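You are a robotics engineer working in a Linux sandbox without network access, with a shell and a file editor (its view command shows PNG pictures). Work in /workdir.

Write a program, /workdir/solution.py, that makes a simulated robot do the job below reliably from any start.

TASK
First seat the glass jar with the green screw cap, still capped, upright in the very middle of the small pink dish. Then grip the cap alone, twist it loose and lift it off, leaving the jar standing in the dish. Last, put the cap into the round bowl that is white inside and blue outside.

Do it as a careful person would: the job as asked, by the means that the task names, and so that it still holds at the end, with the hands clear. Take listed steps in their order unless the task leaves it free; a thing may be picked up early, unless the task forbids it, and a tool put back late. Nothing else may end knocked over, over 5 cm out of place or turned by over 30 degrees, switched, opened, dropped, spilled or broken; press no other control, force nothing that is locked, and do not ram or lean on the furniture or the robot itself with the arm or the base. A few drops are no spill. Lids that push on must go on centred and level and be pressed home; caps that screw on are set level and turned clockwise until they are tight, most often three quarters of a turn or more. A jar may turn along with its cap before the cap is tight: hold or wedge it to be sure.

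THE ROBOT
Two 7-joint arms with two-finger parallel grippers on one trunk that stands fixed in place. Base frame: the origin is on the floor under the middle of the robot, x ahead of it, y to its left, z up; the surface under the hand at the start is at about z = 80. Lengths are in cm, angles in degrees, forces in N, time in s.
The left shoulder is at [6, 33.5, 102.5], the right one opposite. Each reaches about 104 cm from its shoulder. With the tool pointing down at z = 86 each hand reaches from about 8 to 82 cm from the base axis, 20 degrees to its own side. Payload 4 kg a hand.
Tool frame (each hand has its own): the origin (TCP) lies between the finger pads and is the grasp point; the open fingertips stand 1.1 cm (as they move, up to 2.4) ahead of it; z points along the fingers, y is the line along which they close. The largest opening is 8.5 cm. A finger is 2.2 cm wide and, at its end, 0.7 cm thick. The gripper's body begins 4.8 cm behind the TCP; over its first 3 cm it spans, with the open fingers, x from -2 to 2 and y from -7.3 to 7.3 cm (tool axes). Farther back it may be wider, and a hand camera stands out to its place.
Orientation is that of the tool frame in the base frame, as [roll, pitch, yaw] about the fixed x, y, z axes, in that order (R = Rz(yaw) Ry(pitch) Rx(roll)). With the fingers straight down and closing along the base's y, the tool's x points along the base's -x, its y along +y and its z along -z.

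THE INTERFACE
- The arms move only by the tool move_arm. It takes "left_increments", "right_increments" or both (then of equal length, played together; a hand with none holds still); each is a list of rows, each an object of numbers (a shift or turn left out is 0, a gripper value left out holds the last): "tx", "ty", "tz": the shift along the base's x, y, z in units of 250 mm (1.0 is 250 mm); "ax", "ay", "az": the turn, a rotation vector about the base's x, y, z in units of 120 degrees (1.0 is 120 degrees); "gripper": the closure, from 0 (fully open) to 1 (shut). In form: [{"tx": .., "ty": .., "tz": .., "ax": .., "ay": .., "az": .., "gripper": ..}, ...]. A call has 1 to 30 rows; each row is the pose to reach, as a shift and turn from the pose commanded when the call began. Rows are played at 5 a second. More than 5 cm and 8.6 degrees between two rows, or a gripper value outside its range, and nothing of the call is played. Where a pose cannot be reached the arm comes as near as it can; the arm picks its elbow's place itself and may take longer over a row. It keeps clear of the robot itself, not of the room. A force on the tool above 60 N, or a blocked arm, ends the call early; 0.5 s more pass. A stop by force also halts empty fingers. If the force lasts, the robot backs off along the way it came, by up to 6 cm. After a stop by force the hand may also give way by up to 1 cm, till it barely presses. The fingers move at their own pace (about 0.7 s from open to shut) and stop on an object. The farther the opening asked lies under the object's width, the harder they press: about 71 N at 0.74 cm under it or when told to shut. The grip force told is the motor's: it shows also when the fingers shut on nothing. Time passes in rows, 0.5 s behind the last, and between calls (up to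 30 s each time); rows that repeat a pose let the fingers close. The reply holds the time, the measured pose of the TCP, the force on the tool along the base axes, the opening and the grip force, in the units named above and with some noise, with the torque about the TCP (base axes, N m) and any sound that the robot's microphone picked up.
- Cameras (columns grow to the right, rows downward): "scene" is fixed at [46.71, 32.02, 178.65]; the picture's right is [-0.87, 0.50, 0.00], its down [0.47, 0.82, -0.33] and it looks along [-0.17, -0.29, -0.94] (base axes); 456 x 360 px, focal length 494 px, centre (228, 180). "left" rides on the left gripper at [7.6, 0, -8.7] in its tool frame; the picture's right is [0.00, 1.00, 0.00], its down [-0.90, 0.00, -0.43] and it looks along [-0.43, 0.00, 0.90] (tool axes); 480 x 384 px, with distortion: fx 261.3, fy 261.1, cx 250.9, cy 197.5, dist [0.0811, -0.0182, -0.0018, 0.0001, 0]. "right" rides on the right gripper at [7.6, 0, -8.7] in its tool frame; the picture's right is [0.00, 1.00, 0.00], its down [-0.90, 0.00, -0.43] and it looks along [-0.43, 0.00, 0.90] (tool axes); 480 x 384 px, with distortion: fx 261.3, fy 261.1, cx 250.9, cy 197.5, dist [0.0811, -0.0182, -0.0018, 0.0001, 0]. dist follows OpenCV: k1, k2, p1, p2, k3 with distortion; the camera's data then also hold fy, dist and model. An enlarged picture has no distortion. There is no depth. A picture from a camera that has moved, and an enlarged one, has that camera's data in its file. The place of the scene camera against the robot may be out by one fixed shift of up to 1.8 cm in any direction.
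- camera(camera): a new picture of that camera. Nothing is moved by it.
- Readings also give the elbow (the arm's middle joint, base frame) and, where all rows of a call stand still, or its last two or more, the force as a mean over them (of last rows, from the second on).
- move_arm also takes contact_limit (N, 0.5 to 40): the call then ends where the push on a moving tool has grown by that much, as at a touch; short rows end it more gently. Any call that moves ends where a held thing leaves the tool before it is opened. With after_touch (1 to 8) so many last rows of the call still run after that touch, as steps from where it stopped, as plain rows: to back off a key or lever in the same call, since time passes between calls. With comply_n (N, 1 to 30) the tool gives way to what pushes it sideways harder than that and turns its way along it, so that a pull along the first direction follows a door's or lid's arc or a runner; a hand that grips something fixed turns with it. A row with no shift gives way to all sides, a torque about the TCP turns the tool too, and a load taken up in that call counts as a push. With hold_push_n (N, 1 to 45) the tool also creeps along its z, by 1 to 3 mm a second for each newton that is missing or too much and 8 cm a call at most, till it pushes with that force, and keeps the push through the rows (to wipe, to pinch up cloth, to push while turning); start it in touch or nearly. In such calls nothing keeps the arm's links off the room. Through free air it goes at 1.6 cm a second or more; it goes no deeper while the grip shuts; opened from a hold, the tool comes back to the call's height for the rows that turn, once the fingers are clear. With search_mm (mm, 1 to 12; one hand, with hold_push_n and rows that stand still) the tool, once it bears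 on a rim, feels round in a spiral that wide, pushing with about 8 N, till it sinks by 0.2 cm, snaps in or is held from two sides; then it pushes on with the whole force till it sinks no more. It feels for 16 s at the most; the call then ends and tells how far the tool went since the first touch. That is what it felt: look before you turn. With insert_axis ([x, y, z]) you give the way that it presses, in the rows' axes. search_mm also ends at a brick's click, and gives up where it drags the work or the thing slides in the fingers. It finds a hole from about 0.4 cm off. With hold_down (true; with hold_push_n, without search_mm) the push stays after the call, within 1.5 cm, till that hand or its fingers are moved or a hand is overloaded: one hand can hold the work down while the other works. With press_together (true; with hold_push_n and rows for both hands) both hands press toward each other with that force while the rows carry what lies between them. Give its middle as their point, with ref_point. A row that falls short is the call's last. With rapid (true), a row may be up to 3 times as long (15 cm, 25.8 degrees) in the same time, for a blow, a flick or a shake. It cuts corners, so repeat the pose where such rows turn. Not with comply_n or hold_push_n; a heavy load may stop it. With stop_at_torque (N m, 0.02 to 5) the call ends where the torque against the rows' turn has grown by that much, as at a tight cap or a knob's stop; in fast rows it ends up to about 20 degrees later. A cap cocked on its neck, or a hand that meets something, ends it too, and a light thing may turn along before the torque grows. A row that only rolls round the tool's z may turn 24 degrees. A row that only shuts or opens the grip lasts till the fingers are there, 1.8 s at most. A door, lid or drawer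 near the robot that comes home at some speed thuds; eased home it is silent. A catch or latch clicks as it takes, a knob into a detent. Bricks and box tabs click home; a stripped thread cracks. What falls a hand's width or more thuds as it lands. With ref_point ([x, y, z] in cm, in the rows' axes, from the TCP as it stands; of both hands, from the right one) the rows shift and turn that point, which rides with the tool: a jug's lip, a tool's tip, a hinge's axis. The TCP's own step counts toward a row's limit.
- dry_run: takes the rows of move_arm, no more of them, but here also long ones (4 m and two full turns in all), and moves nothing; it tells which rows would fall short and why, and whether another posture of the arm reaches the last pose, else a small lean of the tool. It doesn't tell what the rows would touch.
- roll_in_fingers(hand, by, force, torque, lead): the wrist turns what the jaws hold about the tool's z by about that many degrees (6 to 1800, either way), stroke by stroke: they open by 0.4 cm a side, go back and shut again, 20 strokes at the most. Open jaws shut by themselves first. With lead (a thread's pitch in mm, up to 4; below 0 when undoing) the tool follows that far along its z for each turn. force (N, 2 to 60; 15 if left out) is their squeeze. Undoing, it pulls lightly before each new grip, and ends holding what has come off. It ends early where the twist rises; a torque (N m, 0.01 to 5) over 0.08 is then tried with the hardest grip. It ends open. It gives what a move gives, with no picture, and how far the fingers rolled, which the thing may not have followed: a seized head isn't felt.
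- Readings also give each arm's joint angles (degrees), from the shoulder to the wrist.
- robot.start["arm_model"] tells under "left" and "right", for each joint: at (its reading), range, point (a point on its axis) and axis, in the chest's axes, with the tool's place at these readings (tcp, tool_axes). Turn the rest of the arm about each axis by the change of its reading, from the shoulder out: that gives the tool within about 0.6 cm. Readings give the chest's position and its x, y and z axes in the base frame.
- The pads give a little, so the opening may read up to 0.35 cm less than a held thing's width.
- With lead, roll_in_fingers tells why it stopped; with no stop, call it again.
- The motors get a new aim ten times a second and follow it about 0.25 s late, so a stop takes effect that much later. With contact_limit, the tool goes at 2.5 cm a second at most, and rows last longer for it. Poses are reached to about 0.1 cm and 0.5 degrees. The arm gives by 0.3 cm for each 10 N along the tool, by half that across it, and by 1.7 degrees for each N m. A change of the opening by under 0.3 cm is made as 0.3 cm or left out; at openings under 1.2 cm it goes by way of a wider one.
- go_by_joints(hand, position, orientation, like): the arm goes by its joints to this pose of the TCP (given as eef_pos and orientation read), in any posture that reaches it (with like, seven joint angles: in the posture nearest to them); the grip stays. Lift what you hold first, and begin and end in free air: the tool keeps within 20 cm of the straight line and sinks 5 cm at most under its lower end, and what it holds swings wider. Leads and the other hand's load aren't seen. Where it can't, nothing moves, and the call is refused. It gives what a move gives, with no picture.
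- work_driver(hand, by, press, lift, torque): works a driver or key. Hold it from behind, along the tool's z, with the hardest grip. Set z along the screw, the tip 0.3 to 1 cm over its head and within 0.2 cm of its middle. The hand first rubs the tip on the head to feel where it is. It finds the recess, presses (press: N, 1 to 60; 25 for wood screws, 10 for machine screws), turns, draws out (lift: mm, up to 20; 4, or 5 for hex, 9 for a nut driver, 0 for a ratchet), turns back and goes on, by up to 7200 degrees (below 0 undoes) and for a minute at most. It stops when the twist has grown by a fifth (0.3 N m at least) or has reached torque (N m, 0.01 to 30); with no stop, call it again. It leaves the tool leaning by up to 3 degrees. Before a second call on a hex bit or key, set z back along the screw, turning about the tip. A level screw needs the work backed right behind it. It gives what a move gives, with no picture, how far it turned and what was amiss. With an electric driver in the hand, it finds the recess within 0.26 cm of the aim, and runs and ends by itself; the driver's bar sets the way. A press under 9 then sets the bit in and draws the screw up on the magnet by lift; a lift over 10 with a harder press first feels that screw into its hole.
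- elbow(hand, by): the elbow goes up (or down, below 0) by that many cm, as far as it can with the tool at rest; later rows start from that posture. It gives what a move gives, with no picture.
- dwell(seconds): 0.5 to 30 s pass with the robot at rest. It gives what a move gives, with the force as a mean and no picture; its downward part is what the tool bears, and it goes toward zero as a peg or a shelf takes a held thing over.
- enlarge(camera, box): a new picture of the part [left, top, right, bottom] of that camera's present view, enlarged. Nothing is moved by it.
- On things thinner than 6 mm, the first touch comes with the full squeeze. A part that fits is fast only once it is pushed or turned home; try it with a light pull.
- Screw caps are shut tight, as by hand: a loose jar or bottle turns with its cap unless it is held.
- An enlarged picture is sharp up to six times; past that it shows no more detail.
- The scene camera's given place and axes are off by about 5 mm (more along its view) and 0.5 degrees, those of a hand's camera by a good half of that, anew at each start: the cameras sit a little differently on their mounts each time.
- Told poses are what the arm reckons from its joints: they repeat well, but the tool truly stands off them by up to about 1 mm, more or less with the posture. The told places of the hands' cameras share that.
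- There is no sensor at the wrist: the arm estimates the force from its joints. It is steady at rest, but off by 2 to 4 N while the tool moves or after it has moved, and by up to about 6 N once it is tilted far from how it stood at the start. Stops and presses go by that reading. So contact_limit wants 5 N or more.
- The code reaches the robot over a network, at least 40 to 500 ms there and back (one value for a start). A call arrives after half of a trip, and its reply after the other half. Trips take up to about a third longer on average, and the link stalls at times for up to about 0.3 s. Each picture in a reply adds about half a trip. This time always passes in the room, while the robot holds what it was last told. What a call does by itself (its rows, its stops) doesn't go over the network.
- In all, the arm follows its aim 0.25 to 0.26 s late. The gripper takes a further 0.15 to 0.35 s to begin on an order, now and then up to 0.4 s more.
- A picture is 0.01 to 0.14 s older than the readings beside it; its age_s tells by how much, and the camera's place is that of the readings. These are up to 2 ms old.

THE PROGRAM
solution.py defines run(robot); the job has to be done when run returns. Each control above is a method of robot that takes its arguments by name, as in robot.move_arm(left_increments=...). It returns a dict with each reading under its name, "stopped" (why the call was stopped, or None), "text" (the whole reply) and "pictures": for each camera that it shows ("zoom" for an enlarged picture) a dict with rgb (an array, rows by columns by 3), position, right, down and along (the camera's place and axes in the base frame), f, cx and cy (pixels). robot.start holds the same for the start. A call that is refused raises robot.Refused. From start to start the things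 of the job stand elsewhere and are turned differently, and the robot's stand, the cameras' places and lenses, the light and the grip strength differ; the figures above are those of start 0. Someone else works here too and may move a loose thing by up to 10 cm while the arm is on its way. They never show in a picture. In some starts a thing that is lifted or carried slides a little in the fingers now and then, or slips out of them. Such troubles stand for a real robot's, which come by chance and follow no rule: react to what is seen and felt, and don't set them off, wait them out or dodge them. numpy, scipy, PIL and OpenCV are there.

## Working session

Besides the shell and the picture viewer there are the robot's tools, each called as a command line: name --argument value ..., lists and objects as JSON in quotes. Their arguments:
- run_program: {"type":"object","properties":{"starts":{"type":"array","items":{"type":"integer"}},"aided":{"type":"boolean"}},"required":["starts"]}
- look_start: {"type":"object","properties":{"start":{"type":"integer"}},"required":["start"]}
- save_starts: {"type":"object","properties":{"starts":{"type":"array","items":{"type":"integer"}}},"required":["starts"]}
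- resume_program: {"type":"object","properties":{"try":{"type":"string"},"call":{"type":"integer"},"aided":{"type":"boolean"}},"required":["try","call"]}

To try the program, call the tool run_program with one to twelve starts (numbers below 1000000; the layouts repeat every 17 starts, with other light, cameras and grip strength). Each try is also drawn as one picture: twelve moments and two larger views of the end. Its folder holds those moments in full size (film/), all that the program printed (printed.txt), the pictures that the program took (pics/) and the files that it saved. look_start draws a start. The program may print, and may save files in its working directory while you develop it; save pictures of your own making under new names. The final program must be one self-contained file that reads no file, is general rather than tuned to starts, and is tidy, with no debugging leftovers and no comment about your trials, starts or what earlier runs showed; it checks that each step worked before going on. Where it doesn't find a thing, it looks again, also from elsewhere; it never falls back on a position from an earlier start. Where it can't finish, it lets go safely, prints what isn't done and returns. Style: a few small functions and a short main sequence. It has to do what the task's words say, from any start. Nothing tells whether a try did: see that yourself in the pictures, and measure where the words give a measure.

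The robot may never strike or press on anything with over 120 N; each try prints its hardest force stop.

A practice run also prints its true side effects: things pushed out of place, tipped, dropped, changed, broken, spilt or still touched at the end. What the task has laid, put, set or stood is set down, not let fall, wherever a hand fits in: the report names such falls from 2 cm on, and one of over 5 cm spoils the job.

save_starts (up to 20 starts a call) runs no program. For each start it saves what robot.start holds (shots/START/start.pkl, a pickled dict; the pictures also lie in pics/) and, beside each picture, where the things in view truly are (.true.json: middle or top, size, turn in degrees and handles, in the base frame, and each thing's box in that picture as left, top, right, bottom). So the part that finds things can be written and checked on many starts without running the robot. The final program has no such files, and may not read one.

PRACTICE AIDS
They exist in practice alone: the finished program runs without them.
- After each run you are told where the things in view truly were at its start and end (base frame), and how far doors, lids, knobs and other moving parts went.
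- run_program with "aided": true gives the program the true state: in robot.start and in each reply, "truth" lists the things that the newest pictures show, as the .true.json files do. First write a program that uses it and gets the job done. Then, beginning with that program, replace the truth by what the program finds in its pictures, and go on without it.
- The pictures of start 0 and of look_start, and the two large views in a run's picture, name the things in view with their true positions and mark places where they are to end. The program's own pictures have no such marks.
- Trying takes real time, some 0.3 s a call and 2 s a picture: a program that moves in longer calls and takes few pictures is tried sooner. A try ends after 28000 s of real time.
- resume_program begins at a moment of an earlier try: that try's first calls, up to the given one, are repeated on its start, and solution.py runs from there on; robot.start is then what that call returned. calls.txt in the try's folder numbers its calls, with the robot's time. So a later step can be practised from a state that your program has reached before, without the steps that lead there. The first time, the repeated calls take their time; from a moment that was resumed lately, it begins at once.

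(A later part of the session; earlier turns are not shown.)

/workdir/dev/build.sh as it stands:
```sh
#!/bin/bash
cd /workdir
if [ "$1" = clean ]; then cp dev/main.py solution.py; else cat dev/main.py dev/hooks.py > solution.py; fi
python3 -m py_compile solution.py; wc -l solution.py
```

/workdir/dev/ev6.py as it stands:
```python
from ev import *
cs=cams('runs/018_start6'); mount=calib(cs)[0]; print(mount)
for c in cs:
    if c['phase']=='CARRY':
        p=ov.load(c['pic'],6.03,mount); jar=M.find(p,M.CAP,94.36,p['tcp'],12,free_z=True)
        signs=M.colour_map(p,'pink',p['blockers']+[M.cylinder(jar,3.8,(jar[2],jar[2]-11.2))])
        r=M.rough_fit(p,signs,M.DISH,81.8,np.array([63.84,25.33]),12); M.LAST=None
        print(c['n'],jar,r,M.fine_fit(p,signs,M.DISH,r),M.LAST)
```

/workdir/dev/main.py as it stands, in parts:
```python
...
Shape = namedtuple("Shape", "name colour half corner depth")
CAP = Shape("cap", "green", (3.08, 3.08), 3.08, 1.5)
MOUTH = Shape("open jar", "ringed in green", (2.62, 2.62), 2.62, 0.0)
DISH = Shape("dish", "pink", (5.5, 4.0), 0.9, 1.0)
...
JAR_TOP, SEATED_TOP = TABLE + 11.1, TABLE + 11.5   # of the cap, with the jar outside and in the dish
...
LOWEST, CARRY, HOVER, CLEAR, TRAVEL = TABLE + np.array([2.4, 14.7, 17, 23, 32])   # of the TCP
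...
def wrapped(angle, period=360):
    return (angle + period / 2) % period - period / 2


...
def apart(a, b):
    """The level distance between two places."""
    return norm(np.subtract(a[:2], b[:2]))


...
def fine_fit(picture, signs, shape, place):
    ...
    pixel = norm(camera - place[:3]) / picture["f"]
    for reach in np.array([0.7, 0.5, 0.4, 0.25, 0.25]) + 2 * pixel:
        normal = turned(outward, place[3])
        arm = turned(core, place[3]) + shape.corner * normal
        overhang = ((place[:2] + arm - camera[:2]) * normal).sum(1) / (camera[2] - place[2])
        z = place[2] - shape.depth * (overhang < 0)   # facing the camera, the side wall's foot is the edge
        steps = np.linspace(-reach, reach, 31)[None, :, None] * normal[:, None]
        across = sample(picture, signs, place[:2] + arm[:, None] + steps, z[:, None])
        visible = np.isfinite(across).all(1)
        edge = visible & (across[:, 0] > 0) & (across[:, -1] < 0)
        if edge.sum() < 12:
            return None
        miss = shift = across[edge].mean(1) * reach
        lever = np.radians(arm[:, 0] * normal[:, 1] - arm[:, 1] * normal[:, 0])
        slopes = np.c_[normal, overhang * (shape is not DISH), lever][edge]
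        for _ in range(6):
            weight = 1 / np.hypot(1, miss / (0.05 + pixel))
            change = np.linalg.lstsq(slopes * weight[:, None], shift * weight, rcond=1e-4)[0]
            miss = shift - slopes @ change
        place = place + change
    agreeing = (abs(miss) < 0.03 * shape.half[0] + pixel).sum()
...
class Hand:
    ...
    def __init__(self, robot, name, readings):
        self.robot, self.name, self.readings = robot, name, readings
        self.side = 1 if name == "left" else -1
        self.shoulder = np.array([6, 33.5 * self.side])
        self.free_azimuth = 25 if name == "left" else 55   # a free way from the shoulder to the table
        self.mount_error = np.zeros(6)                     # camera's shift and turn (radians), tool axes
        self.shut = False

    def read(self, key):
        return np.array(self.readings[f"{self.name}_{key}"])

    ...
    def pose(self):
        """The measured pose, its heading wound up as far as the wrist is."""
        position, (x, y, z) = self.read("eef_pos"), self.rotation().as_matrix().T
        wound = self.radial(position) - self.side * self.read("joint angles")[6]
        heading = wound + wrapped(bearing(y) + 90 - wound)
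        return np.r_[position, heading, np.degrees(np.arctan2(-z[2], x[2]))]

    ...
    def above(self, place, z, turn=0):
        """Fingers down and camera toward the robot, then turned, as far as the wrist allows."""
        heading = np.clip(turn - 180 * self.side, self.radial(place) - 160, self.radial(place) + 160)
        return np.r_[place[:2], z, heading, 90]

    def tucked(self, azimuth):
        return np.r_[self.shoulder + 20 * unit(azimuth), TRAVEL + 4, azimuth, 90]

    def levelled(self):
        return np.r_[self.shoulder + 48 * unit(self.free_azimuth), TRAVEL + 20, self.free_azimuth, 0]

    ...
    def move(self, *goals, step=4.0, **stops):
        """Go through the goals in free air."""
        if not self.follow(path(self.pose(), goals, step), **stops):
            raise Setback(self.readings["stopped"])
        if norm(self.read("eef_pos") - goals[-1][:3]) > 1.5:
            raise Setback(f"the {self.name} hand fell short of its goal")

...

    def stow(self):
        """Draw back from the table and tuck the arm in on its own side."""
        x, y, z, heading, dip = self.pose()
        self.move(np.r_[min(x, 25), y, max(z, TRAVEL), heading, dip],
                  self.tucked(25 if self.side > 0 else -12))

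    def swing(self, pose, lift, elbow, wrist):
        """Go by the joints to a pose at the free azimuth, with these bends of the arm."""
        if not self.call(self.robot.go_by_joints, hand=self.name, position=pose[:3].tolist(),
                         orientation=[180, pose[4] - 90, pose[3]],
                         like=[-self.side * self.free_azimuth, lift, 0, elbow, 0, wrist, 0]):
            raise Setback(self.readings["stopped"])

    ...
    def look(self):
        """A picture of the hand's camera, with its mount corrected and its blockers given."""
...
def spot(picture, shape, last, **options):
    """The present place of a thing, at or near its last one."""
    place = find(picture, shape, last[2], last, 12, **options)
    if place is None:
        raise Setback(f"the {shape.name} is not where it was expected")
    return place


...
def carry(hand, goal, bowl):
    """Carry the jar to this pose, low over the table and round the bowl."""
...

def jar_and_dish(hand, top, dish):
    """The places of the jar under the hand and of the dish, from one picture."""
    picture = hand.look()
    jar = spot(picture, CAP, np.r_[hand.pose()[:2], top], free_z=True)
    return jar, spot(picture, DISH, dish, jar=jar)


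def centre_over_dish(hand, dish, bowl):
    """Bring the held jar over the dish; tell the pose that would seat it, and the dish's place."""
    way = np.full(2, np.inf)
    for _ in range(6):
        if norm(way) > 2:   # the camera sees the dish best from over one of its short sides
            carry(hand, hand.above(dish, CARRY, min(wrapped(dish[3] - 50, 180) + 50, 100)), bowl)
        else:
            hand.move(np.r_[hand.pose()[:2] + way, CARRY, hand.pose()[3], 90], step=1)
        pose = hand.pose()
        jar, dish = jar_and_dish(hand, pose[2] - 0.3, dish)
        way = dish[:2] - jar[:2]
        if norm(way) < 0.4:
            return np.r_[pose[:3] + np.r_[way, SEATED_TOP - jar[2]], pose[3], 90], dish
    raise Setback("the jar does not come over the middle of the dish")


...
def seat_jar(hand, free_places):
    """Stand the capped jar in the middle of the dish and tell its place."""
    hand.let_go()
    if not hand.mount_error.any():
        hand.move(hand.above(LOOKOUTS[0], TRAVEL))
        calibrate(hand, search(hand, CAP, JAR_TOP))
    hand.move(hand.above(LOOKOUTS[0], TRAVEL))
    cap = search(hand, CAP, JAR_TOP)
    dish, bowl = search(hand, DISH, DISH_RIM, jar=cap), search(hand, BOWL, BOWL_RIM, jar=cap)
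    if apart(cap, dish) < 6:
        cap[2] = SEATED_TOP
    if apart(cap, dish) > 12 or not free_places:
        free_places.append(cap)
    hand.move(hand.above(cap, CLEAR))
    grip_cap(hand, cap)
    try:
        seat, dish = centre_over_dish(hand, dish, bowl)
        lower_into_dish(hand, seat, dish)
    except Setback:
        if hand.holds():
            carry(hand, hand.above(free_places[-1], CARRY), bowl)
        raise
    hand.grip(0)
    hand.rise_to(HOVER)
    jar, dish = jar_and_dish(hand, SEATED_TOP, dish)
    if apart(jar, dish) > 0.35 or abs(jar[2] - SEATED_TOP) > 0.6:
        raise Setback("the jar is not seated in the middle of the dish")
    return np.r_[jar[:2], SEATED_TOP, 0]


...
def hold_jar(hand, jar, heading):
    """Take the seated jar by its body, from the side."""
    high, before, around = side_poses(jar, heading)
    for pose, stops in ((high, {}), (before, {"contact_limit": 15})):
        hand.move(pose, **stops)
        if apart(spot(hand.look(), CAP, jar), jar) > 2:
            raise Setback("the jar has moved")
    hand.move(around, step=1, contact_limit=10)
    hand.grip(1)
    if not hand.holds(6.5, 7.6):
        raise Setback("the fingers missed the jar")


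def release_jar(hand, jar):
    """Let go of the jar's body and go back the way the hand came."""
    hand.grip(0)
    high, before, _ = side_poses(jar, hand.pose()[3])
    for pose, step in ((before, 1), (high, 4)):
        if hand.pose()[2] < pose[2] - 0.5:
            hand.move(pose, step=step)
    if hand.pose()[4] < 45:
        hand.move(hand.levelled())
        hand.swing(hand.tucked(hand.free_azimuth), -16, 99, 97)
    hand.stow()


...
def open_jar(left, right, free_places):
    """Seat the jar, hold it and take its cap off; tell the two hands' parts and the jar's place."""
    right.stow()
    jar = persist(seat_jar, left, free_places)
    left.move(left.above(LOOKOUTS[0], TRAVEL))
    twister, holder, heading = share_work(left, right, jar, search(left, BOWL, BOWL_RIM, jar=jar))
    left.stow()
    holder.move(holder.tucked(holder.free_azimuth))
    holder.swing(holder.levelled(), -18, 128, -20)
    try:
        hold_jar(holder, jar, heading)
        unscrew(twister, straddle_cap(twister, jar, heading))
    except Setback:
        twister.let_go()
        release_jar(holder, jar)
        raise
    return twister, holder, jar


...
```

```bash
cd /workdir; python3 - <<'E'
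s=open('dev/main.py').read()
def rep(a,b):
    global s
    assert s.count(a)==1,(a,s.count(a)); s=s.replace(a,b)
def between(a,b,new):
    global s
    i=s.index(a); j=s.index(b,i); s=s[:i]+new+s[j:]
rep('''        visible = np.isfinite(across).all(1)
        edge = visible & (across[:, 0] > 0) & (across[:, -1] < 0)
''','''        visible = np.isfinite(across[:, 11:]).all(1)   # well inside the outline it may be hidden
        edge = visible & (across > 0).any(1) & ~(across[:, 0] < 0) & (across[:, -1] < 0)
''')
rep("miss = shift = across[edge].mean(1) * reach","miss = shift = np.nan_to_num(across[edge], nan=1).mean(1) * reach")
rep('''MOUTH = Shape(''','''CAP_AND_NECK = CAP._replace(depth=1.85)   # from the side, a green ring shows under the cap
MOUTH = Shape(''')
rep("        if apart(spot(hand.look(), CAP, jar), jar) > 2:","        if apart(spot(hand.look(), CAP_AND_NECK, jar), jar) > 2:")
rep('''        self.free_azimuth = 25 if name == "left" else 55   # a free way from the shoulder to the table
''','''        self.free_azimuth = 25 if name == "left" else 55   # a free way from the shoulder to the table
        self.rest_azimuth = 25 if name == "left" else -12  # out of the other arm's way
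''')
between("    def stow(self)","    def swing(",'''    def stow(self):
        """Draw back from the table and tuck the arm in on its own side, elbow up."""
        x, y, z, heading, dip = self.pose()
        if dip < 45:
            self.move(self.levelled())
        else:
            self.move(np.r_[min(x, 25), y, max(z, TRAVEL), heading, dip], self.tucked(self.free_azimuth))
        self.swing(self.tucked(self.free_azimuth), -16, 99, 97)
        self.move(self.tucked(self.rest_azimuth))

''')
rep('''    if hand.pose()[4] < 45:
        hand.move(hand.levelled())
        hand.swing(hand.tucked(hand.free_azimuth), -16, 99, 97)
''','')
between("    if apart(cap, dish) < 6:","    hand.move(hand.above(cap, CLEAR))",'''    hand.move(hand.above(dish, CLEAR + 3, dish_turn(dish)))
    dish = spot(hand.look(), DISH, dish, jar=cap)
    if apart(cap, dish) < 6:
        cap[2] = SEATED_TOP
    if apart(cap, dish) > 12 or not free_places:
        free_places.append(cap)
''')
rep('''        if norm(way) > 2:   # the camera sees the dish best from over one of its short sides
            carry(hand, hand.above(dish, CARRY, min(wrapped(dish[3] - 50, 180) + 50, 100)), bowl)
''','''        if norm(way) > 2:
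            carry(hand, over_dish(hand, dish, CARRY), bowl)
''')
rep("hand.move(hand.above(dish, CLEAR + 3, dish_turn(dish)))","hand.move(over_dish(hand, dish, CLEAR))")
rep('''def jar_and_dish(''','''def over_dish(hand, dish, z):
    """A pose over the dish with the camera over one of its short sides."""
    return hand.above(dish, z, min(wrapped(dish[3] - 50, 180) + 50, 100))


def jar_and_dish(''')
rep('''    right.stow()
    jar = persist''','''    right.stow()
    left.stow()
    jar = persist''')
open('dev/main.py','w').write(s)
E
python3 dev/ev6.py; python3 dev/st.py 2>&1 | sed 's/np.int64//g; s/np.float64//g' | cut -c1-200 | grep -v "   low"
```

```text
[ 0.02  0.03 -0.66 -0.04 -0.25  0.09]
33 [63.75 25.28 94.62 -0.  ] [64.59 26.83 81.8  36.  ] [64.62 26.92 81.8  36.53] (45, 45, array([64.62, 26.92, 81.8 , 36.53]))
57 [63.73 25.34 94.5  -0.  ] [64.59 26.83 81.8  36.  ] [64.61 26.94 81.8  36.83] (45, 45, array([64.61, 26.94, 81.8 , 36.83]))
81 [63.83 25.37 94.51 -0.  ] [64.59 26.83 81.8  36.  ] [64.63 26.94 81.8  36.76] (46, 46, array([64.63, 26.94, 81.8 , 36.76]))
105 [63.75 25.27 94.48 -0.  ] [64.59 26.83 81.8  36.  ] [64.62 26.92 81.8  36.74] (45, 45, array([64.62, 26.92, 81.8 , 36.74]))
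130 [63.71 25.25 94.52 -0.  ] [64.59 26.83 81.8  36.  ] [64.64 26.94 81.8  36.72] (45, 45, array([64.64, 26.94, 81.8 , 36.72]))
154 [63.7  25.34 94.61 -0.  ] [64.59 26.83 81.8  36.  ] [64.62 26.95 81.8  36.9 ] (45, 45, array([64.62, 26.95, 81.8 , 36.9 ]))
178 [63.76 25.32 94.46 -0.  ] [64.59 26.83 81.8  36.  ] [64.62 26.92 81.8  36.75] (45, 45, array([64.62, 26.92, 81.8 , 36.75]))
202 [63.69 25.32 94.51 -0.  ] [64.59 26.83 81.8  36.  ] [64.6  26.93 81.8  36.65] (45, 45, array([64.6 , 26.93, 81.8 , 36.65]))
cap 341 agree pct [ 35.   53.8  88.  103.  117.  120. ] scale [-5.14 -1.26  0.13  3.1   4.44] err [0.1  0.76 1.48 2.1 ]
   nbad 0 ratio [0.71 0.79 0.87 0.9 ]
dish 288 agree pct [24.   28.   34.35 41.4  54.   72.  ] scale [0. 0. 0. 0. 0.] err [0.21 1.12 2.02 2.59]
   nbad 0 ratio [0.71 0.78 0.82 0.87]
bowl 165 agree pct [ 34.   35.   41.2  45.   71.  102. ] scale [-2.33 -1.13  0.61  1.41  1.67] err [0.47 1.01 1.96 2.1 ]
   nbad 0 ratio [0.72 0.73 0.81 0.89]
[('s/015_start0/pics/106_left', (71, 71), (0.11)), ('s/015_start0/pics/113_left', (107, 107), (0.07)), ('/015_start1/pics/102_right', (67, 77), (0.56)), ('/015_start1/pics/104_right', (71, 71), (0.6))
```

```bash
cd /workdir; dev/build.sh; grep mount runs/018_start3/log.txt; sed -n '/^CENTRE_OVER/,/^SEARCH/p' runs/018_start3/log.txt | sed 's/ Tz .*//' | cut -c1-150;  sed -n '/^HOLD_JAR/,/^UNSC/p' runs/018_start3/log.txt | sed 's/ Tz .*//' | cut -c1-150
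```

```text
740 solution.py
     mount [ 0.16  0.17 -0.72] [ 0.15 -0.2  -0.34]
CENTRE_OVER_DISH left [26.2  22.01 81.8   7.73] [ 51.08 -10.16  86.8    0.  ]
CARRY left [  26.2    22.01   94.7  -172.27   90.  ] [ 51.08 -10.16  86.8    0.  ]
  #30 move l 4 t 48.9 [44.75, 13.75, 94.71] [-179.7, 0.3, -179.9] F [1.1, 0.0, -3.7]
  #31 move l 13 t 52.2 [26.22, 22.03, 94.65] [179.8, 0.3, -172.0] F [1.1, 0.6, -4.5]
  #32 cam left TRUE jar [26.3, 22.0, 88.7] y51.0 t1 | lid [26.3, 22.0, 93.7] y51.0 t1 | dish [26.2, 22.1, 80.9] y-172.0 t0
     find cap 94.35 -> [26.14 22.08 94.39 -0.  ]
     find dish 81.8 -> [26.05 22.1  81.8   7.63]
LOWER_INTO_DISH left [  26.13   22.05   91.76 -172.     90.  ] [26.05 22.1  81.8   7.63]
  #33 move l 2 t 53.9 [26.11, 21.96, 93.77] [179.9, -0.2, -172.0] F [-0.3, -1.1, -3.1]
  #34 move l 9 t 55.6 [26.16, 22.0, 92.77] [179.9, -0.2, -172.0] F [1.6, -1.3, -3.9]
  #35 move l 2 t 56.7 [26.08, 22.17, 93.78] [-179.6, 0.0, -171.9] F [-0.5, -0.6, -4.6]
  #36 move l 9 t 59.0 [26.1, 22.2, 91.83] [179.9, -0.1, -171.9] F [0.8, -0.5, -4.1]
  #37 move l 1 t 60.3 [26.11, 22.2, 91.84] [179.9, -0.1, -171.9] F [0.8, -0.6, -0.4]
  #38 move l 3 t 61.6 [26.1, 22.13, 97.05] [180.0, 0.2, -172.0] F [0.5, 0.1, -1.4]
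  #39 cam left TRUE jar [26.0, 22.1, 85.8] y52.0 t0 | lid [26.0, 22.1, 90.8] y52.0 t0 | dish [26.2, 22.0, 80.9] y-173.0 t0
     find cap 91.5 -> [25.94 22.1  91.55 -0.  ]
     find dish 81.8 -> [26.04 22.03 81.8   7.32]
  #40 move l 7 t 64.2 [30.01, 5.0, 111.95] [-180.0, -0.3, 179.7] F [0.9, 0.1, -1.7]
SEARCH left bowl 86.8
HOLD_JAR left [25.94 22.1  91.5   0.  ] -100
  #47 move l 20 t 87.0 [38.71, 30.68, 111.8] [179.1, -74.2, -73.8] F [1.8, -2.5, -3.5]
  #48 move l 5 t 88.8 [28.32, 35.57, 106.71] [179.6, -69.9, -99.9] F [2.2, -1.9, -4.4]
  #49 cam left TRUE jar [26.0, 22.1, 85.8] y52.0 t0 | lid [26.0, 22.1, 90.8] y52.0 t0
     find cap 91.5 -> [26.21 22.43 91.5   0.  ]
  #50 move l 5 t 97.4 [27.2, 29.91, 88.71] [-179.5, -69.7, -100.4] F [1.7, -1.9, -4.4]
  #51 cam left TRUE jar [26.0, 22.1, 85.8] y52.0 t0 | lid [26.0, 22.1, 90.8] y52.0 t0 | dish [26.2, 22.0, 80.9] y-173.0 t0
     find cap 91.5 -> [26.02 22.36 91.5   0.  ]
  #52 move l 9 t 101.6 [26.04, 22.61, 86.01] [179.2, -70.1, -99.3] F [1.7, -1.2, -4.3]
  #53 move l 1 t 103.7 [26.05, 22.64, 86.04] [179.3, -70.0, -99.3] F [1.4, -0.3, -4.7]
STRADDLE_CAP right [25.94 22.1  91.5   0.  ] -100
  #54 move r 20 t 108.6 [18.37, -5.74, 113.77] [179.9, 0.2, 68.7] F [0.7, -1.0, -0.3]
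  #55 move r 10 t 111.3 [25.93, 22.06, 102.98] [-179.8, -0.1, 80.1] F [-0.5, -1.9, -0.4]
  #56 elbo r 0 t 112.6 [25.97, 22.03, 102.99] [-179.8, -0.2, 80.0] F [-0.4, -1.8, -1.0]
  #57 cam right TRUE jar [25.9, 22.0, 85.8] y51.0 t0 | lid [25.9, 22.0, 90.8] y51.0 t0 | dish [26.2, 22.0, 80.9] y-173.0 t0
     find cap 91.5 -> [25.79 22.05 91.74  0.  ]
  #58 move r 1 t 114.3 [25.98, 22.02, 103.0] [-179.8, -0.2, 80.0] F [-0.4, -1.9, -1.0]
  #59 move r 12 t 119.4 [25.92, 22.15, 91.99] [179.9, 0.2, 80.0] F [-1.3, -2.3, -0.3]
UNSCREW right [25.94 22.1  92.   80.   90.  ]
```

```bash
cd /workdir; sed -i 's/if apart(jar, dish) > 0.35 or/if apart(jar, dish) > 0.3 or/' dev/main.py; dev/build.sh
```

```text
740 solution.py
```

run_program --starts '[5,6,8,9,11,12]' --aided true

```text
start 5: the program ran to its end; ended at 236 s after 117 calls; force stops 0; side effects: none; picture: runs/019_start5/film.png
truly, at the start (base frame, cm): mint jar middle [47.9, 7.2, 85.4], turned 65.0 degrees; jewellery dish top [53.6, 19.2, 80.3], turned 86.0 degrees; lid middle [47.9, 7.2, 90.4], turned 65.0 degrees; cereal bowl top [36.7, -7.9, 80.8], turned 8.0 degrees; arcade game left button middle [38.5, -27.0, 88.2], slid to -0.0 (shut 0.0, open 0.3); arcade game middle [47.5, -37.0, 101.3], turned -90.0 degrees; arcade game right button middle [38.5, -31.5, 88.2], slid to -0.0 (shut 0.0, open 0.3); cereal bowl middle [36.7, -7.9, 83.4], turned 8.0 degrees; arcade game start button middle [38.5, -39.0, 88.2], slid to -0.0 (shut 0.0, open 0.3); calculator minus key middle [37.3, 37.9, 82.4], slid to -0.0 (shut 0.0, open 0.2); calculator times key middle [40.5, 37.9, 82.4], slid to -0.0 (shut 0.0, open 0.2); calculator plus key middle [34.1, 37.9, 82.4], slid to -0.0 (shut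 0.0, open 0.2); calculator divide key middle [43.7, 37.9, 82.4], slid to -0.0 (shut 0.0, open 0.2); calculator three key middle [37.3, 41.3, 82.4], slid to -0.0 (shut 0.0, open 0.2); calculator six key middle [40.5, 41.3, 82.4], slid to -0.0 (shut 0.0, open 0.2); calculator equals key middle [34.1, 41.3, 82.4], slid to -0.0 (shut 0.0, open 0.2)
truly, at the end (base frame, cm): mint jar middle [53.6, 19.2, 85.8], turned 150.0 degrees; lid middle [36.9, -8.0, 81.5], turned -22.0 degrees; cereal bowl top [36.7, -7.9, 80.8], turned 8.0 degrees; arcade game start button middle [38.5, -39.0, 88.2], slid to -0.0 (shut 0.0, open 0.3); arcade game right button middle [38.5, -31.5, 88.2], slid to -0.0 (shut 0.0, open 0.3); arcade game middle [47.5, -37.0, 101.3], turned -90.0 degrees; arcade game fire button middle [38.5, -46.5, 88.2], slid to -0.0 (shut 0.0, open 0.3); arcade game left button middle [38.5, -27.0, 88.2], slid to -0.0 (shut 0.0, open 0.3); arcade game switch middle [32.0, -47.0, 83.7], turned to -0.0 degrees (shut 0.0, open 50.0); calculator equals key middle [34.1, 41.3, 82.4], slid to -0.0 (shut 0.0, open 0.2); calculator plus key middle [34.1, 37.9, 82.4], slid to -0.0 (shut 0.0, open 0.2); calculator three key middle [37.3, 41.3, 82.4], slid to -0.0 (shut 0.0, open 0.2); calculator two key middle [37.3, 44.7, 82.4], slid to -0.0 (shut 0.0, open 0.2); calculator minus key middle [37.3, 37.9, 82.4], slid to -0.0 (shut 0.0, open 0.2); calculator six key middle [40.5, 41.3, 82.4], slid to -0.0 (shut 0.0, open 0.2); calculator five key middle [40.5, 44.7, 82.4], slid to -0.0 (shut 0.0, open 0.2)
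truly, parts that move: arcade game left button slides from 0 (shut) to 3 (open) mm: -0 at the start, -0 to -0 on the way, -0 at the end; arcade game right button slides from 0 (shut) to 3 (open) mm: -0 at the start, -0 to -0 on the way, -0 at the end; arcade game start button slides from 0 (shut) to 3 (open) mm: -0 at the start, -0 to -0 on the way, -0 at the end; calculator minus key slides from 0 (shut) to 2 (open) mm: -0 at the start, -0 to -0 on the way, -0 at the end; calculator times key slides from 0 (shut) to 2 (open) mm: -0 at the start, -0 to -0 on the way, -0 at the end; calculator plus key slides from 0 (shut) to 2 (open) mm: -0 at the start, -0 to -0 on the way, -0 at the end; calculator divide key slides from 0 (shut) to 2 (open) mm: -0 at the start, -0 to -0 on the way, -0 at the end; calculator three key slides from 0 (shut) to 2 (open) mm: -0 at the start, -0 to -0 on the way, -0 at the end
Done: the open jar stands in the dish and its cap lies in the bowl.

start 6: the program ran to its end; ended at 255 s after 118 calls; force stops 0; side effects: none; picture: runs/019_start6/film.png
truly, at the start (base frame, cm): mint jar middle [35.8, 6.8, 85.4], turned 29.0 degrees; jewellery dish top [64.7, 27.0, 80.3], turned -143.0 degrees; lid middle [35.8, 6.8, 90.4], turned 29.0 degrees; cereal bowl top [53.3, -8.2, 80.8], turned 54.0 degrees; cereal bowl middle [53.3, -8.2, 83.4], turned 54.0 degrees; arcade game left button middle [43.5, -27.0, 88.2], slid to -0.0 (shut 0.0, open 0.3); calculator times key middle [45.5, 37.9, 82.4], slid to -0.0 (shut 0.0, open 0.2); calculator divide key middle [48.7, 37.9, 82.4], slid to -0.0 (shut 0.0, open 0.2); calculator minus key middle [42.3, 37.9, 82.4], slid to -0.0 (shut 0.0, open 0.2); calculator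 plus key middle [39.1, 37.9, 82.4], slid to -0.0 (shut 0.0, open 0.2); calculator six key middle [45.5, 41.3, 82.4], slid to -0.0 (shut 0.0, open 0.2); calculator nine key middle [48.7, 41.3, 82.4], slid to -0.0 (shut 0.0, open 0.2); calculator three key middle [42.3, 41.3, 82.4], slid to -0.0 (shut 0.0, open 0.2); calculator equals key middle [39.1, 41.3, 82.4], slid to -0.0 (shut 0.0, open 0.2); arcade game right button middle [43.5, -31.5, 88.2], slid to -0.0 (shut 0.0, open 0.3); calculator five key middle [45.5, 44.7, 82.4], slid to -0.0 (shut 0.0, open 0.2)
truly, at the end (base frame, cm): mint jar middle [64.8, 27.0, 85.8], turned 64.0 degrees; lid middle [53.5, -8.4, 81.5], turned -110.0 degrees; cereal bowl top [53.3, -8.3, 80.8], turned 54.0 degrees; arcade game right button middle [43.5, -31.5, 88.2], slid to -0.0 (shut 0.0, open 0.3); arcade game left button middle [43.5, -27.0, 88.2], slid to -0.0 (shut 0.0, open 0.3); arcade game switch middle [37.0, -47.0, 83.7], turned to -0.0 degrees (shut 0.0, open 50.0); arcade game middle [52.5, -37.0, 101.3], turned -90.0 degrees; calculator equals key middle [39.1, 41.3, 82.4], slid to -0.0 (shut 0.0, open 0.2); calculator zero key middle [39.1, 44.7, 82.4], slid to -0.0 (shut 0.0, open 0.2); calculator plus key middle [39.1, 37.9, 82.4], slid to -0.0 (shut 0.0, open 0.2); calculator clear key middle [39.1, 48.1, 82.4], slid to -0.0 (shut 0.0, open 0.2); calculator three key middle [42.3, 41.3, 82.4], slid to -0.0 (shut 0.0, open 0.2); calculator two key middle [42.3, 44.7, 82.4], slid to -0.0 (shut 0.0, open 0.2); calculator minus key middle [42.3, 37.9, 82.4], slid to -0.0 (shut 0.0, open 0.2); calculator one key middle [42.3, 48.1, 82.4], slid to -0.0 (shut 0.0, open 0.2); calculator six key middle [45.5, 41.3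, 82.4], slid to -0.0 (shut 0.0, open 0.2)
truly, parts that move: arcade game left button slides from 0 (shut) to 3 (open) mm: -0 at the start, -0 to -0 on the way, -0 at the end; calculator times key slides from 0 (shut) to 2 (open) mm: -0 at the start, -0 to -0 on the way, -0 at the end; calculator divide key slides from 0 (shut) to 2 (open) mm: -0 at the start, -0 to -0 on the way, -0 at the end; calculator minus key slides from 0 (shut) to 2 (open) mm: -0 at the start, -0 to -0 on the way, -0 at the end; calculator plus key slides from 0 (shut) to 2 (open) mm: -0 at the start, -0 to -0 on the way, -0 at the end; calculator six key slides from 0 (shut) to 2 (open) mm: -0 at the start, -0 to -0 on the way, -0 at the end; calculator nine key slides from 0 (shut) to 2 (open) mm: -0 at the start, -0 to -0 on the way, -0 at the end; calculator three key slides from 0 (shut) to 2 (open) mm: -0 at the start, -0 to -0 on the way, -0 at the end
Done: the open jar stands in the dish and its cap lies in the bowl.

start 8: the program ran to its end; ended at 272 s after 121 calls; force stops 0; side effects: none; picture: runs/019_start8/film.png
truly, at the start (base frame, cm): mint jar middle [25.5, -3.8, 85.4], turned -98.0 degrees; jewellery dish top [39.2, 14.8, 80.3], turned 30.0 degrees; lid middle [25.5, -3.8, 90.4], turned -98.0 degrees; cereal bowl top [48.9, -14.2, 80.8], turned -20.0 degrees; arcade game left button middle [33.5, -32.0, 88.2], slid to -0.0 (shut 0.0, open 0.3); arcade game right button middle [33.5, -36.5, 88.2], slid to -0.0 (shut 0.0, open 0.3); arcade game middle [42.5, -42.0, 101.3], turned -90.0 degrees; cereal bowl middle [48.9, -14.2, 83.4], turned -20.0 degrees; jewellery dish middle [39.2, 14.8, 80.9], turned 30.0 degrees; arcade game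 start button middle [33.5, -44.0, 88.2], slid to -0.0 (shut 0.0, open 0.3); calculator divide key middle [38.7, 32.9, 82.4], slid to -0.0 (shut 0.0, open 0.2); calculator times key middle [35.5, 32.9, 82.4], slid to -0.0 (shut 0.0, open 0.2); calculator minus key middle [32.3, 32.9, 82.4], slid to -0.0 (shut 0.0, open 0.2); calculator nine key middle [38.7, 36.3, 82.4], slid to -0.0 (shut 0.0, open 0.2); calculator six key middle [35.5, 36.3, 82.4], slid to -0.0 (shut 0.0, open 0.2); calculator plus key middle [29.1, 32.9, 82.4], slid to -0.0 (shut 0.0, open 0.2)
truly, at the end (base frame, cm): mint jar middle [39.3, 14.7, 85.8], turned -66.0 degrees; lid middle [49.2, -14.6, 81.5], turned -120.0 degrees; cereal bowl top [48.9, -14.5, 80.8], turned -21.0 degrees; arcade game middle [42.5, -42.0, 101.3], turned -90.0 degrees; arcade game right button middle [33.5, -36.5, 88.2], slid to -0.0 (shut 0.0, open 0.3); arcade game left button middle [33.5, -32.0, 88.2], slid to -0.0 (shut 0.0, open 0.3); arcade game start button middle [33.5, -44.0, 88.2], slid to -0.0 (shut 0.0, open 0.3); arcade game fire button middle [33.5, -51.5, 88.2], slid to -0.0 (shut 0.0, open 0.3); calculator clear key middle [29.1, 43.1, 82.4], slid to -0.0 (shut 0.0, open 0.2); calculator zero key middle [29.1, 39.7, 82.4], slid to -0.0 (shut 0.0, open 0.2); calculator equals key middle [29.1, 36.3, 82.4], slid to -0.0 (shut 0.0, open 0.2); calculator one key middle [32.3, 43.1, 82.4], slid to -0.0 (shut 0.0, open 0.2); calculator two key middle [32.3, 39.7, 82.4], slid to -0.0 (shut 0.0, open 0.2); calculator three key middle [32.3, 36.3, 82.4], slid to -0.0 (shut 0.0, open 0.2); calculator plus key middle [29.1, 32.9, 82.4], slid to -0.0 (shut 0.0, open 0.2); arcade game switch middle [27.0,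 -52.0, 83.7], turned to -0.0 degrees (shut 0.0, open 50.0)
truly, parts that move: arcade game left button slides from 0 (shut) to 3 (open) mm: -0 at the start, -0 to -0 on the way, -0 at the end; arcade game right button slides from 0 (shut) to 3 (open) mm: -0 at the start, -0 to -0 on the way, -0 at the end; arcade game start button slides from 0 (shut) to 3 (open) mm: -0 at the start, -0 to -0 on the way, -0 at the end; calculator divide key slides from 0 (shut) to 2 (open) mm: -0 at the start, -0 to -0 on the way, -0 at the end; calculator times key slides from 0 (shut) to 2 (open) mm: -0 at the start, -0 to -0 on the way, -0 at the end; calculator minus key slides from 0 (shut) to 2 (open) mm: -0 at the start, -0 to -0 on the way, -0 at the end; calculator nine key slides from 0 (shut) to 2 (open) mm: -0 at the start, -0 to -0 on the way, -0 at the end; calculator six key slides from 0 (shut) to 2 (open) mm: -0 at the start, -0 to -0 on the way, -0 at the end
Done: the open jar stands in the dish and its cap lies in the bowl.

start 9: the program ran to its end; ended at 281 s after 120 calls; force stops 0; side effects: none; picture: runs/019_start9/film.png
truly, at the start (base frame, cm): mint jar middle [49.5, 2.2, 85.4], turned -27.0 degrees; jewellery dish top [54.1, 21.3, 80.3], turned -90.0 degrees; lid middle [49.5, 2.2, 90.4], turned -27.0 degrees; cereal bowl top [45.4, -15.4, 80.8], turned -173.0 degrees; calculator times key middle [45.5, 32.9, 82.4], slid to -0.0 (shut 0.0, open 0.2); calculator divide key middle [48.7, 32.9, 82.4], slid to -0.0 (shut 0.0, open 0.2); calculator minus key middle [42.3, 32.9, 82.4], slid to -0.0 (shut 0.0, open 0.2); calculator six key middle [45.5, 36.3, 82.4], slid to -0.0 (shut 0.0, open 0.2); calculator nine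 key middle [48.7, 36.3, 82.4], slid to -0.0 (shut 0.0, open 0.2); calculator plus key middle [39.1, 32.9, 82.4], slid to -0.0 (shut 0.0, open 0.2); calculator three key middle [42.3, 36.3, 82.4], slid to -0.0 (shut 0.0, open 0.2); calculator equals key middle [39.1, 36.3, 82.4], slid to -0.0 (shut 0.0, open 0.2); calculator five key middle [45.5, 39.7, 82.4], slid to -0.0 (shut 0.0, open 0.2); calculator eight key middle [48.7, 39.7, 82.4], slid to -0.0 (shut 0.0, open 0.2); calculator middle [47.0, 38.0, 81.1], turned -90.0 degrees; jewellery dish middle [54.1, 21.3, 80.9], turned -90.0 degrees
truly, at the end (base frame, cm): mint jar middle [57.2, 21.9, 85.8], turned 63.0 degrees; lid middle [45.7, -15.5, 81.5], turned -110.0 degrees; cereal bowl top [45.4, -15.3, 80.8], turned -173.0 degrees; arcade game right button middle [43.5, -36.5, 88.2], slid to -0.0 (shut 0.0, open 0.3); arcade game left button middle [43.5, -32.0, 88.2], slid to -0.0 (shut 0.0, open 0.3); arcade game middle [52.5, -42.0, 101.3], turned -90.0 degrees; calculator clear key middle [39.1, 43.1, 82.4], slid to -0.0 (shut 0.0, open 0.2); calculator zero key middle [39.1, 39.7, 82.4], slid to -0.0 (shut 0.0, open 0.2); arcade game switch middle [37.0, -52.0, 83.7], turned to -0.0 degrees (shut 0.0, open 50.0); calculator equals key middle [39.1, 36.3, 82.4], slid to -0.0 (shut 0.0, open 0.2); calculator plus key middle [39.1, 32.9, 82.4], slid to -0.0 (shut 0.0, open 0.2); calculator one key middle [42.3, 43.1, 82.4], slid to -0.0 (shut 0.0, open 0.2); calculator two key middle [42.3, 39.7, 82.4], slid to -0.0 (shut 0.0, open 0.2); calculator three key middle [42.3, 36.3, 82.4], slid to -0.0 (shut 0.0, open 0.2); calculator minus key middle [42.3, 32.9, 82.4], slid to -0.0 (shut 0.0, open 0.2);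 calculator four key middle [45.5, 43.1, 82.4], slid to -0.0 (shut 0.0, open 0.2)
truly, parts that move: calculator times key slides from 0 (shut) to 2 (open) mm: -0 at the start, -0 to -0 on the way, -0 at the end; calculator divide key slides from 0 (shut) to 2 (open) mm: -0 at the start, -0 to -0 on the way, -0 at the end; calculator minus key slides from 0 (shut) to 2 (open) mm: -0 at the start, -0 to -0 on the way, -0 at the end; calculator six key slides from 0 (shut) to 2 (open) mm: -0 at the start, -0 to -0 on the way, -0 at the end; calculator nine key slides from 0 (shut) to 2 (open) mm: -0 at the start, -0 to -0 on the way, -0 at the end; calculator plus key slides from 0 (shut) to 2 (open) mm: -0 at the start, -0 to -0 on the way, -0 at the end; calculator three key slides from 0 (shut) to 2 (open) mm: -0 at the start, -0 to -0 on the way, -0 at the end; calculator equals key slides from 0 (shut) to 2 (open) mm: -0 at the start, -0 to -0 on the way, -0 at the end
Done: the open jar stands in the dish and its cap lies in the bowl.

start 11: the program ran to its end; ended at 229 s after 115 calls; force stops 0; side effects: none; picture: runs/019_start11/film.png
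truly, at the start (base frame, cm): mint jar middle [53.2, 5.8, 85.4], turned 174.0 degrees; jewellery dish top [44.0, 19.6, 80.3], turned -10.0 degrees; lid middle [53.2, 5.8, 90.4], turned 174.0 degrees; cereal bowl top [34.4, 1.8, 80.8], turned 20.0 degrees; calculator divide key middle [43.7, 32.9, 82.4], slid to -0.0 (shut 0.0, open 0.2); calculator times key middle [40.5, 32.9, 82.4], slid to -0.0 (shut 0.0, open 0.2); calculator nine key middle [43.7, 36.3, 82.4], slid to -0.0 (shut 0.0, open 0.2); calculator six key middle [40.5, 36.3, 82.4], slid to -0.0 (shut 0.0, open 0.2); calculator minus key middle [37.3, 32.9, 82.4], slid to -0.0 (shut 0.0, open 0.2); calculator three key middle [37.3, 36.3, 82.4], slid to -0.0 (shut 0.0, open 0.2); calculator eight key middle [43.7, 39.7, 82.4], slid to -0.0 (shut 0.0, open 0.2); calculator five key middle [40.5, 39.7, 82.4], slid to -0.0 (shut 0.0, open 0.2); calculator two key middle [37.3, 39.7, 82.4], slid to -0.0 (shut 0.0, open 0.2); calculator plus key middle [34.1, 32.9, 82.4], slid to -0.0 (shut 0.0, open 0.2); calculator middle [42.0, 38.0, 81.1], turned -90.0 degrees; calculator equals key middle [34.1, 36.3, 82.4], slid to -0.0 (shut 0.0, open 0.2)
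truly, at the end (base frame, cm): mint jar middle [43.9, 19.5, 85.8], turned 174.0 degrees; lid middle [34.4, 1.7, 81.5], turned 111.0 degrees; cereal bowl top [34.4, 1.7, 80.8], turned 20.0 degrees; arcade game right button middle [38.5, -36.5, 88.2], slid to -0.0 (shut 0.0, open 0.3); arcade game left button middle [38.5, -32.0, 88.2], slid to -0.0 (shut 0.0, open 0.3); arcade game start button middle [38.5, -44.0, 88.2], slid to -0.0 (shut 0.0, open 0.3); arcade game middle [47.5, -42.0, 101.3], turned -90.0 degrees; arcade game fire button middle [38.5, -51.5, 88.2], slid to -0.0 (shut 0.0, open 0.3); calculator clear key middle [34.1, 43.1, 82.4], slid to -0.0 (shut 0.0, open 0.2); calculator zero key middle [34.1, 39.7, 82.4], slid to -0.0 (shut 0.0, open 0.2); calculator equals key middle [34.1, 36.3, 82.4], slid to -0.0 (shut 0.0, open 0.2); arcade game switch middle [32.0, -52.0, 83.7], turned to -0.0 degrees (shut 0.0, open 50.0); calculator one key middle [37.3, 43.1, 82.4], slid to -0.0 (shut 0.0, open 0.2); calculator two key middle [37.3, 39.7, 82.4], slid to -0.0 (shut 0.0, open 0.2); calculator plus key middle [34.1, 32.9, 82.4], slid to -0.0 (shut 0.0, open 0.2); calculator three key middle [37.3, 36.3, 82.4], slid to -0.0 (shut 0.0, open 0.2)
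truly, parts that move: calculator divide key slides from 0 (shut) to 2 (open) mm: -0 at the start, -0 to -0 on the way, -0 at the end; calculator times key slides from 0 (shut) to 2 (open) mm: -0 at the start, -0 to -0 on the way, -0 at the end; calculator nine key slides from 0 (shut) to 2 (open) mm: -0 at the start, -0 to -0 on the way, -0 at the end; calculator six key slides from 0 (shut) to 2 (open) mm: -0 at the start, -0 to -0 on the way, -0 at the end; calculator minus key slides from 0 (shut) to 2 (open) mm: -0 at the start, -0 to -0 on the way, -0 at the end; calculator three key slides from 0 (shut) to 2 (open) mm: -0 at the start, -0 to -0 on the way, -0 at the end; calculator eight key slides from 0 (shut) to 2 (open) mm: -0 at the start, -0 to -0 on the way, -0 at the end; calculator five key slides from 0 (shut) to 2 (open) mm: -0 at the start, -0 to -0 on the way, -0 at the end
Done: the open jar stands in the dish and its cap lies in the bowl.

start 12: the program ran to its end; ended at 256 s after 123 calls; force stops 0; side effects: none; picture: runs/019_start12/film.png
truly, at the start (base frame, cm): mint jar middle [29.7, 8.8, 85.4], turned -75.0 degrees; jewellery dish top [49.5, 28.3, 80.3], turned -85.0 degrees; lid middle [29.7, 8.8, 90.4], turned -75.0 degrees; cereal bowl top [45.0, -0.8, 80.8], turned 176.0 degrees; calculator nine key middle [38.7, 41.3, 82.4], slid to -0.0 (shut 0.0, open 0.2); cereal bowl middle [45.0, -0.8, 83.4], turned 176.0 degrees; calculator divide key middle [38.7, 37.9, 82.4], slid to -0.0 (shut 0.0, open 0.2); calculator eight key middle [38.7, 44.7, 82.4], slid to -0.0 (shut 0.0, open 0.2); calculator seven key middle [38.7, 48.1, 82.4], slid to -0.0 (shut 0.0, open 0.2); calculator six key middle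 [35.5, 41.3, 82.4], slid to -0.0 (shut 0.0, open 0.2); calculator times key middle [35.5, 37.9, 82.4], slid to -0.0 (shut 0.0, open 0.2); calculator five key middle [35.5, 44.7, 82.4], slid to -0.0 (shut 0.0, open 0.2); calculator middle [37.0, 43.0, 81.1], turned -90.0 degrees; calculator four key middle [35.5, 48.1, 82.4], slid to -0.0 (shut 0.0, open 0.2); arcade game left button middle [33.5, -27.0, 88.2], slid to -0.0 (shut 0.0, open 0.3); calculator three key middle [32.3, 41.3, 82.4], slid to -0.0 (shut 0.0, open 0.2)
truly, at the end (base frame, cm): mint jar middle [49.7, 28.2, 85.8], turned 19.0 degrees; lid middle [45.2, -0.9, 81.5], turned -78.0 degrees; cereal bowl top [45.0, -0.8, 80.8], turned 176.0 degrees; arcade game middle [42.5, -37.0, 101.3], turned -90.0 degrees; arcade game start button middle [33.5, -39.0, 88.2], slid to -0.0 (shut 0.0, open 0.3); arcade game right button middle [33.5, -31.5, 88.2], slid to -0.0 (shut 0.0, open 0.3); arcade game fire button middle [33.5, -46.5, 88.2], slid to -0.0 (shut 0.0, open 0.3); arcade game left button middle [33.5, -27.0, 88.2], slid to -0.0 (shut 0.0, open 0.3); arcade game switch middle [27.0, -47.0, 83.7], turned to -0.0 degrees (shut 0.0, open 50.0); calculator equals key middle [29.1, 41.3, 82.4], slid to -0.0 (shut 0.0, open 0.2); calculator zero key middle [29.1, 44.7, 82.4], slid to -0.0 (shut 0.0, open 0.2); calculator plus key middle [29.1, 37.9, 82.4], slid to -0.0 (shut 0.0, open 0.2); calculator clear key middle [29.1, 48.1, 82.4], slid to -0.0 (shut 0.0, open 0.2); calculator three key middle [32.3, 41.3, 82.4], slid to -0.0 (shut 0.0, open 0.2); calculator two key middle [32.3, 44.7, 82.4], slid to -0.0 (shut 0.0, open 0.2); calculator minus key middle [32.3, 37.9, 82.4], slid to -0.0 (shut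 0.0, open 0.2)
truly, parts that move: calculator nine key slides from 0 (shut) to 2 (open) mm: -0 at the start, -0 to -0 on the way, -0 at the end; calculator divide key slides from 0 (shut) to 2 (open) mm: -0 at the start, -0 to -0 on the way, -0 at the end; calculator eight key slides from 0 (shut) to 2 (open) mm: -0 at the start, -0 to -0 on the way, -0 at the end; calculator seven key slides from 0 (shut) to 2 (open) mm: -0 at the start, -0 to -0 on the way, -0 at the end; calculator six key slides from 0 (shut) to 2 (open) mm: -0 at the start, -0 to -0 on the way, -0 at the end; calculator times key slides from 0 (shut) to 2 (open) mm: -0 at the start, -0 to -0 on the way, -0 at the end; calculator five key slides from 0 (shut) to 2 (open) mm: -0 at the start, -0 to -0 on the way, -0 at the end; calculator four key slides from 0 (shut) to 2 (open) mm: -0 at the start, -0 to -0 on the way, -0 at the end
Done: the open jar stands in the dish and its cap lies in the bowl.
```

```bash
cd /workdir; ls; ls dev; wc -l dev/main.py; cat dev/build.sh; cat dev/hooks.py
```

```text
__pycache__
dev
pics
runs
shots
solution.py
start0
a.png
b.png
build.sh
cam.py
chk.py
clear.py
ev.py
ev2.py
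ev3.py
ev4.py
ev5.py
ev6.py
flip.py
hooks.py
kin.py
lib.py
main.py
main_v1.py
main_v2.py
ortho.py
ov.py
pic.py
scene0.png
scene1.png
scene2.png
sheet.py
st.py
sum.py
tab.py
tb.py
tb2.py
truth.py
tv.py
vision.py
688 dev/main.py
#!/bin/bash
cd /workdir
if [ "$1" = clean ]; then cp dev/main.py solution.py; else cat dev/main.py dev/hooks.py > solution.py; fi
python3 -m py_compile solution.py; wc -l solution.py

# ======== DEBUG HOOKS
import functools as _ft, traceback as _tb
np.set_printoptions(precision=2, suppress=True, linewidth=250)
_LOG = open('log.txt', 'w')
_N = [0]; _T = {}
def _log(*a): print(*a, file=_LOG, flush=True)
def _truth():
    out = []
    for t in _T.get('truth', []):
        if t['name'] in ('mint jar', 'lid', 'jewellery dish', 'cereal bowl') and 'centre' in t:
            out.append('%s %s y%s t%s' % (t['name'].split()[-1], t['centre'], t.get('yaw'), t.get('tilt')))
    return ' | '.join(out)
class _Robot:
    def __init__(s, r): s._r = r; s.start = r.start; s.Refused = r.Refused
    def __getattr__(s, name):
        def call(**k):
            _N[0] += 1
            try: r = getattr(s._r, name)(**k)
            except s._r.Refused as e:
                _log('  #%d REFUSED' % _N[0], name, e); raise
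            if 'truth' in r: _T['truth'] = r['truth']
            if name == 'camera':
                _log('  #%d cam' % _N[0], k['camera'], 'TRUE', _truth())
            elif 'left_eef_pos' in r:
                h = k.get('hand') or ('left' if 'left_increments' in k else 'right')
                n = len(k.get(h + '_increments', []))
                extra = [l for l in r['text'].split('\n') if any(w in l.lower() for w in ('sound', 'heard', 'short', 'microphone'))]
                _log('  #%d' % _N[0], name[:4], h[0], n, 't', r['t'], r[h + '_eef_pos'], r[h + '_orientation'], 'F', r[h + '_force'], 'Tz', r[h + '_torque'][2], 'w', r[h + '_width'],
                     'q', [round(q) for q in r[h + '_joint angles']], 'e', [round(q) for q in r[h + '_elbow']], r['stopped'] or '', extra or '')
            return r
        return call
def _wrap(name, enter):
    f = globals()[name]
    @_ft.wraps(f)
    def g(*a, **k):
        if enter: _log(name.upper(), *[x.name if hasattr(x, 'name') else x for x in a if not isinstance(x, (list, dict))])
        try: r = f(*a, **k)
        except Setback as e:
            _log('!! SETBACK in', name, e); raise
        if name == 'find': _log('     find', a[1].name, round(float(a[2]), 2), '->', r)
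        if name == 'calibrate': _log('     mount', a[0].mount_error[:3], np.degrees(a[0].mount_error[3:]))
        return r
    globals()[name] = g
_wrap('find', False)
for _n in "calibrate grip_cap carry centre_over_dish lower_into_dish straddle_cap check_jar seat_jar hold_jar release_jar unscrew put_cap_in_bowl search fetch_cap open_jar".split():
    if _n in globals(): _wrap(_n, True)
_run = run
def run(robot):
    try: _run(_Robot(robot))
    except Exception:
        _log(_tb.format_exc()); print(_tb.format_exc()[-600:])
```

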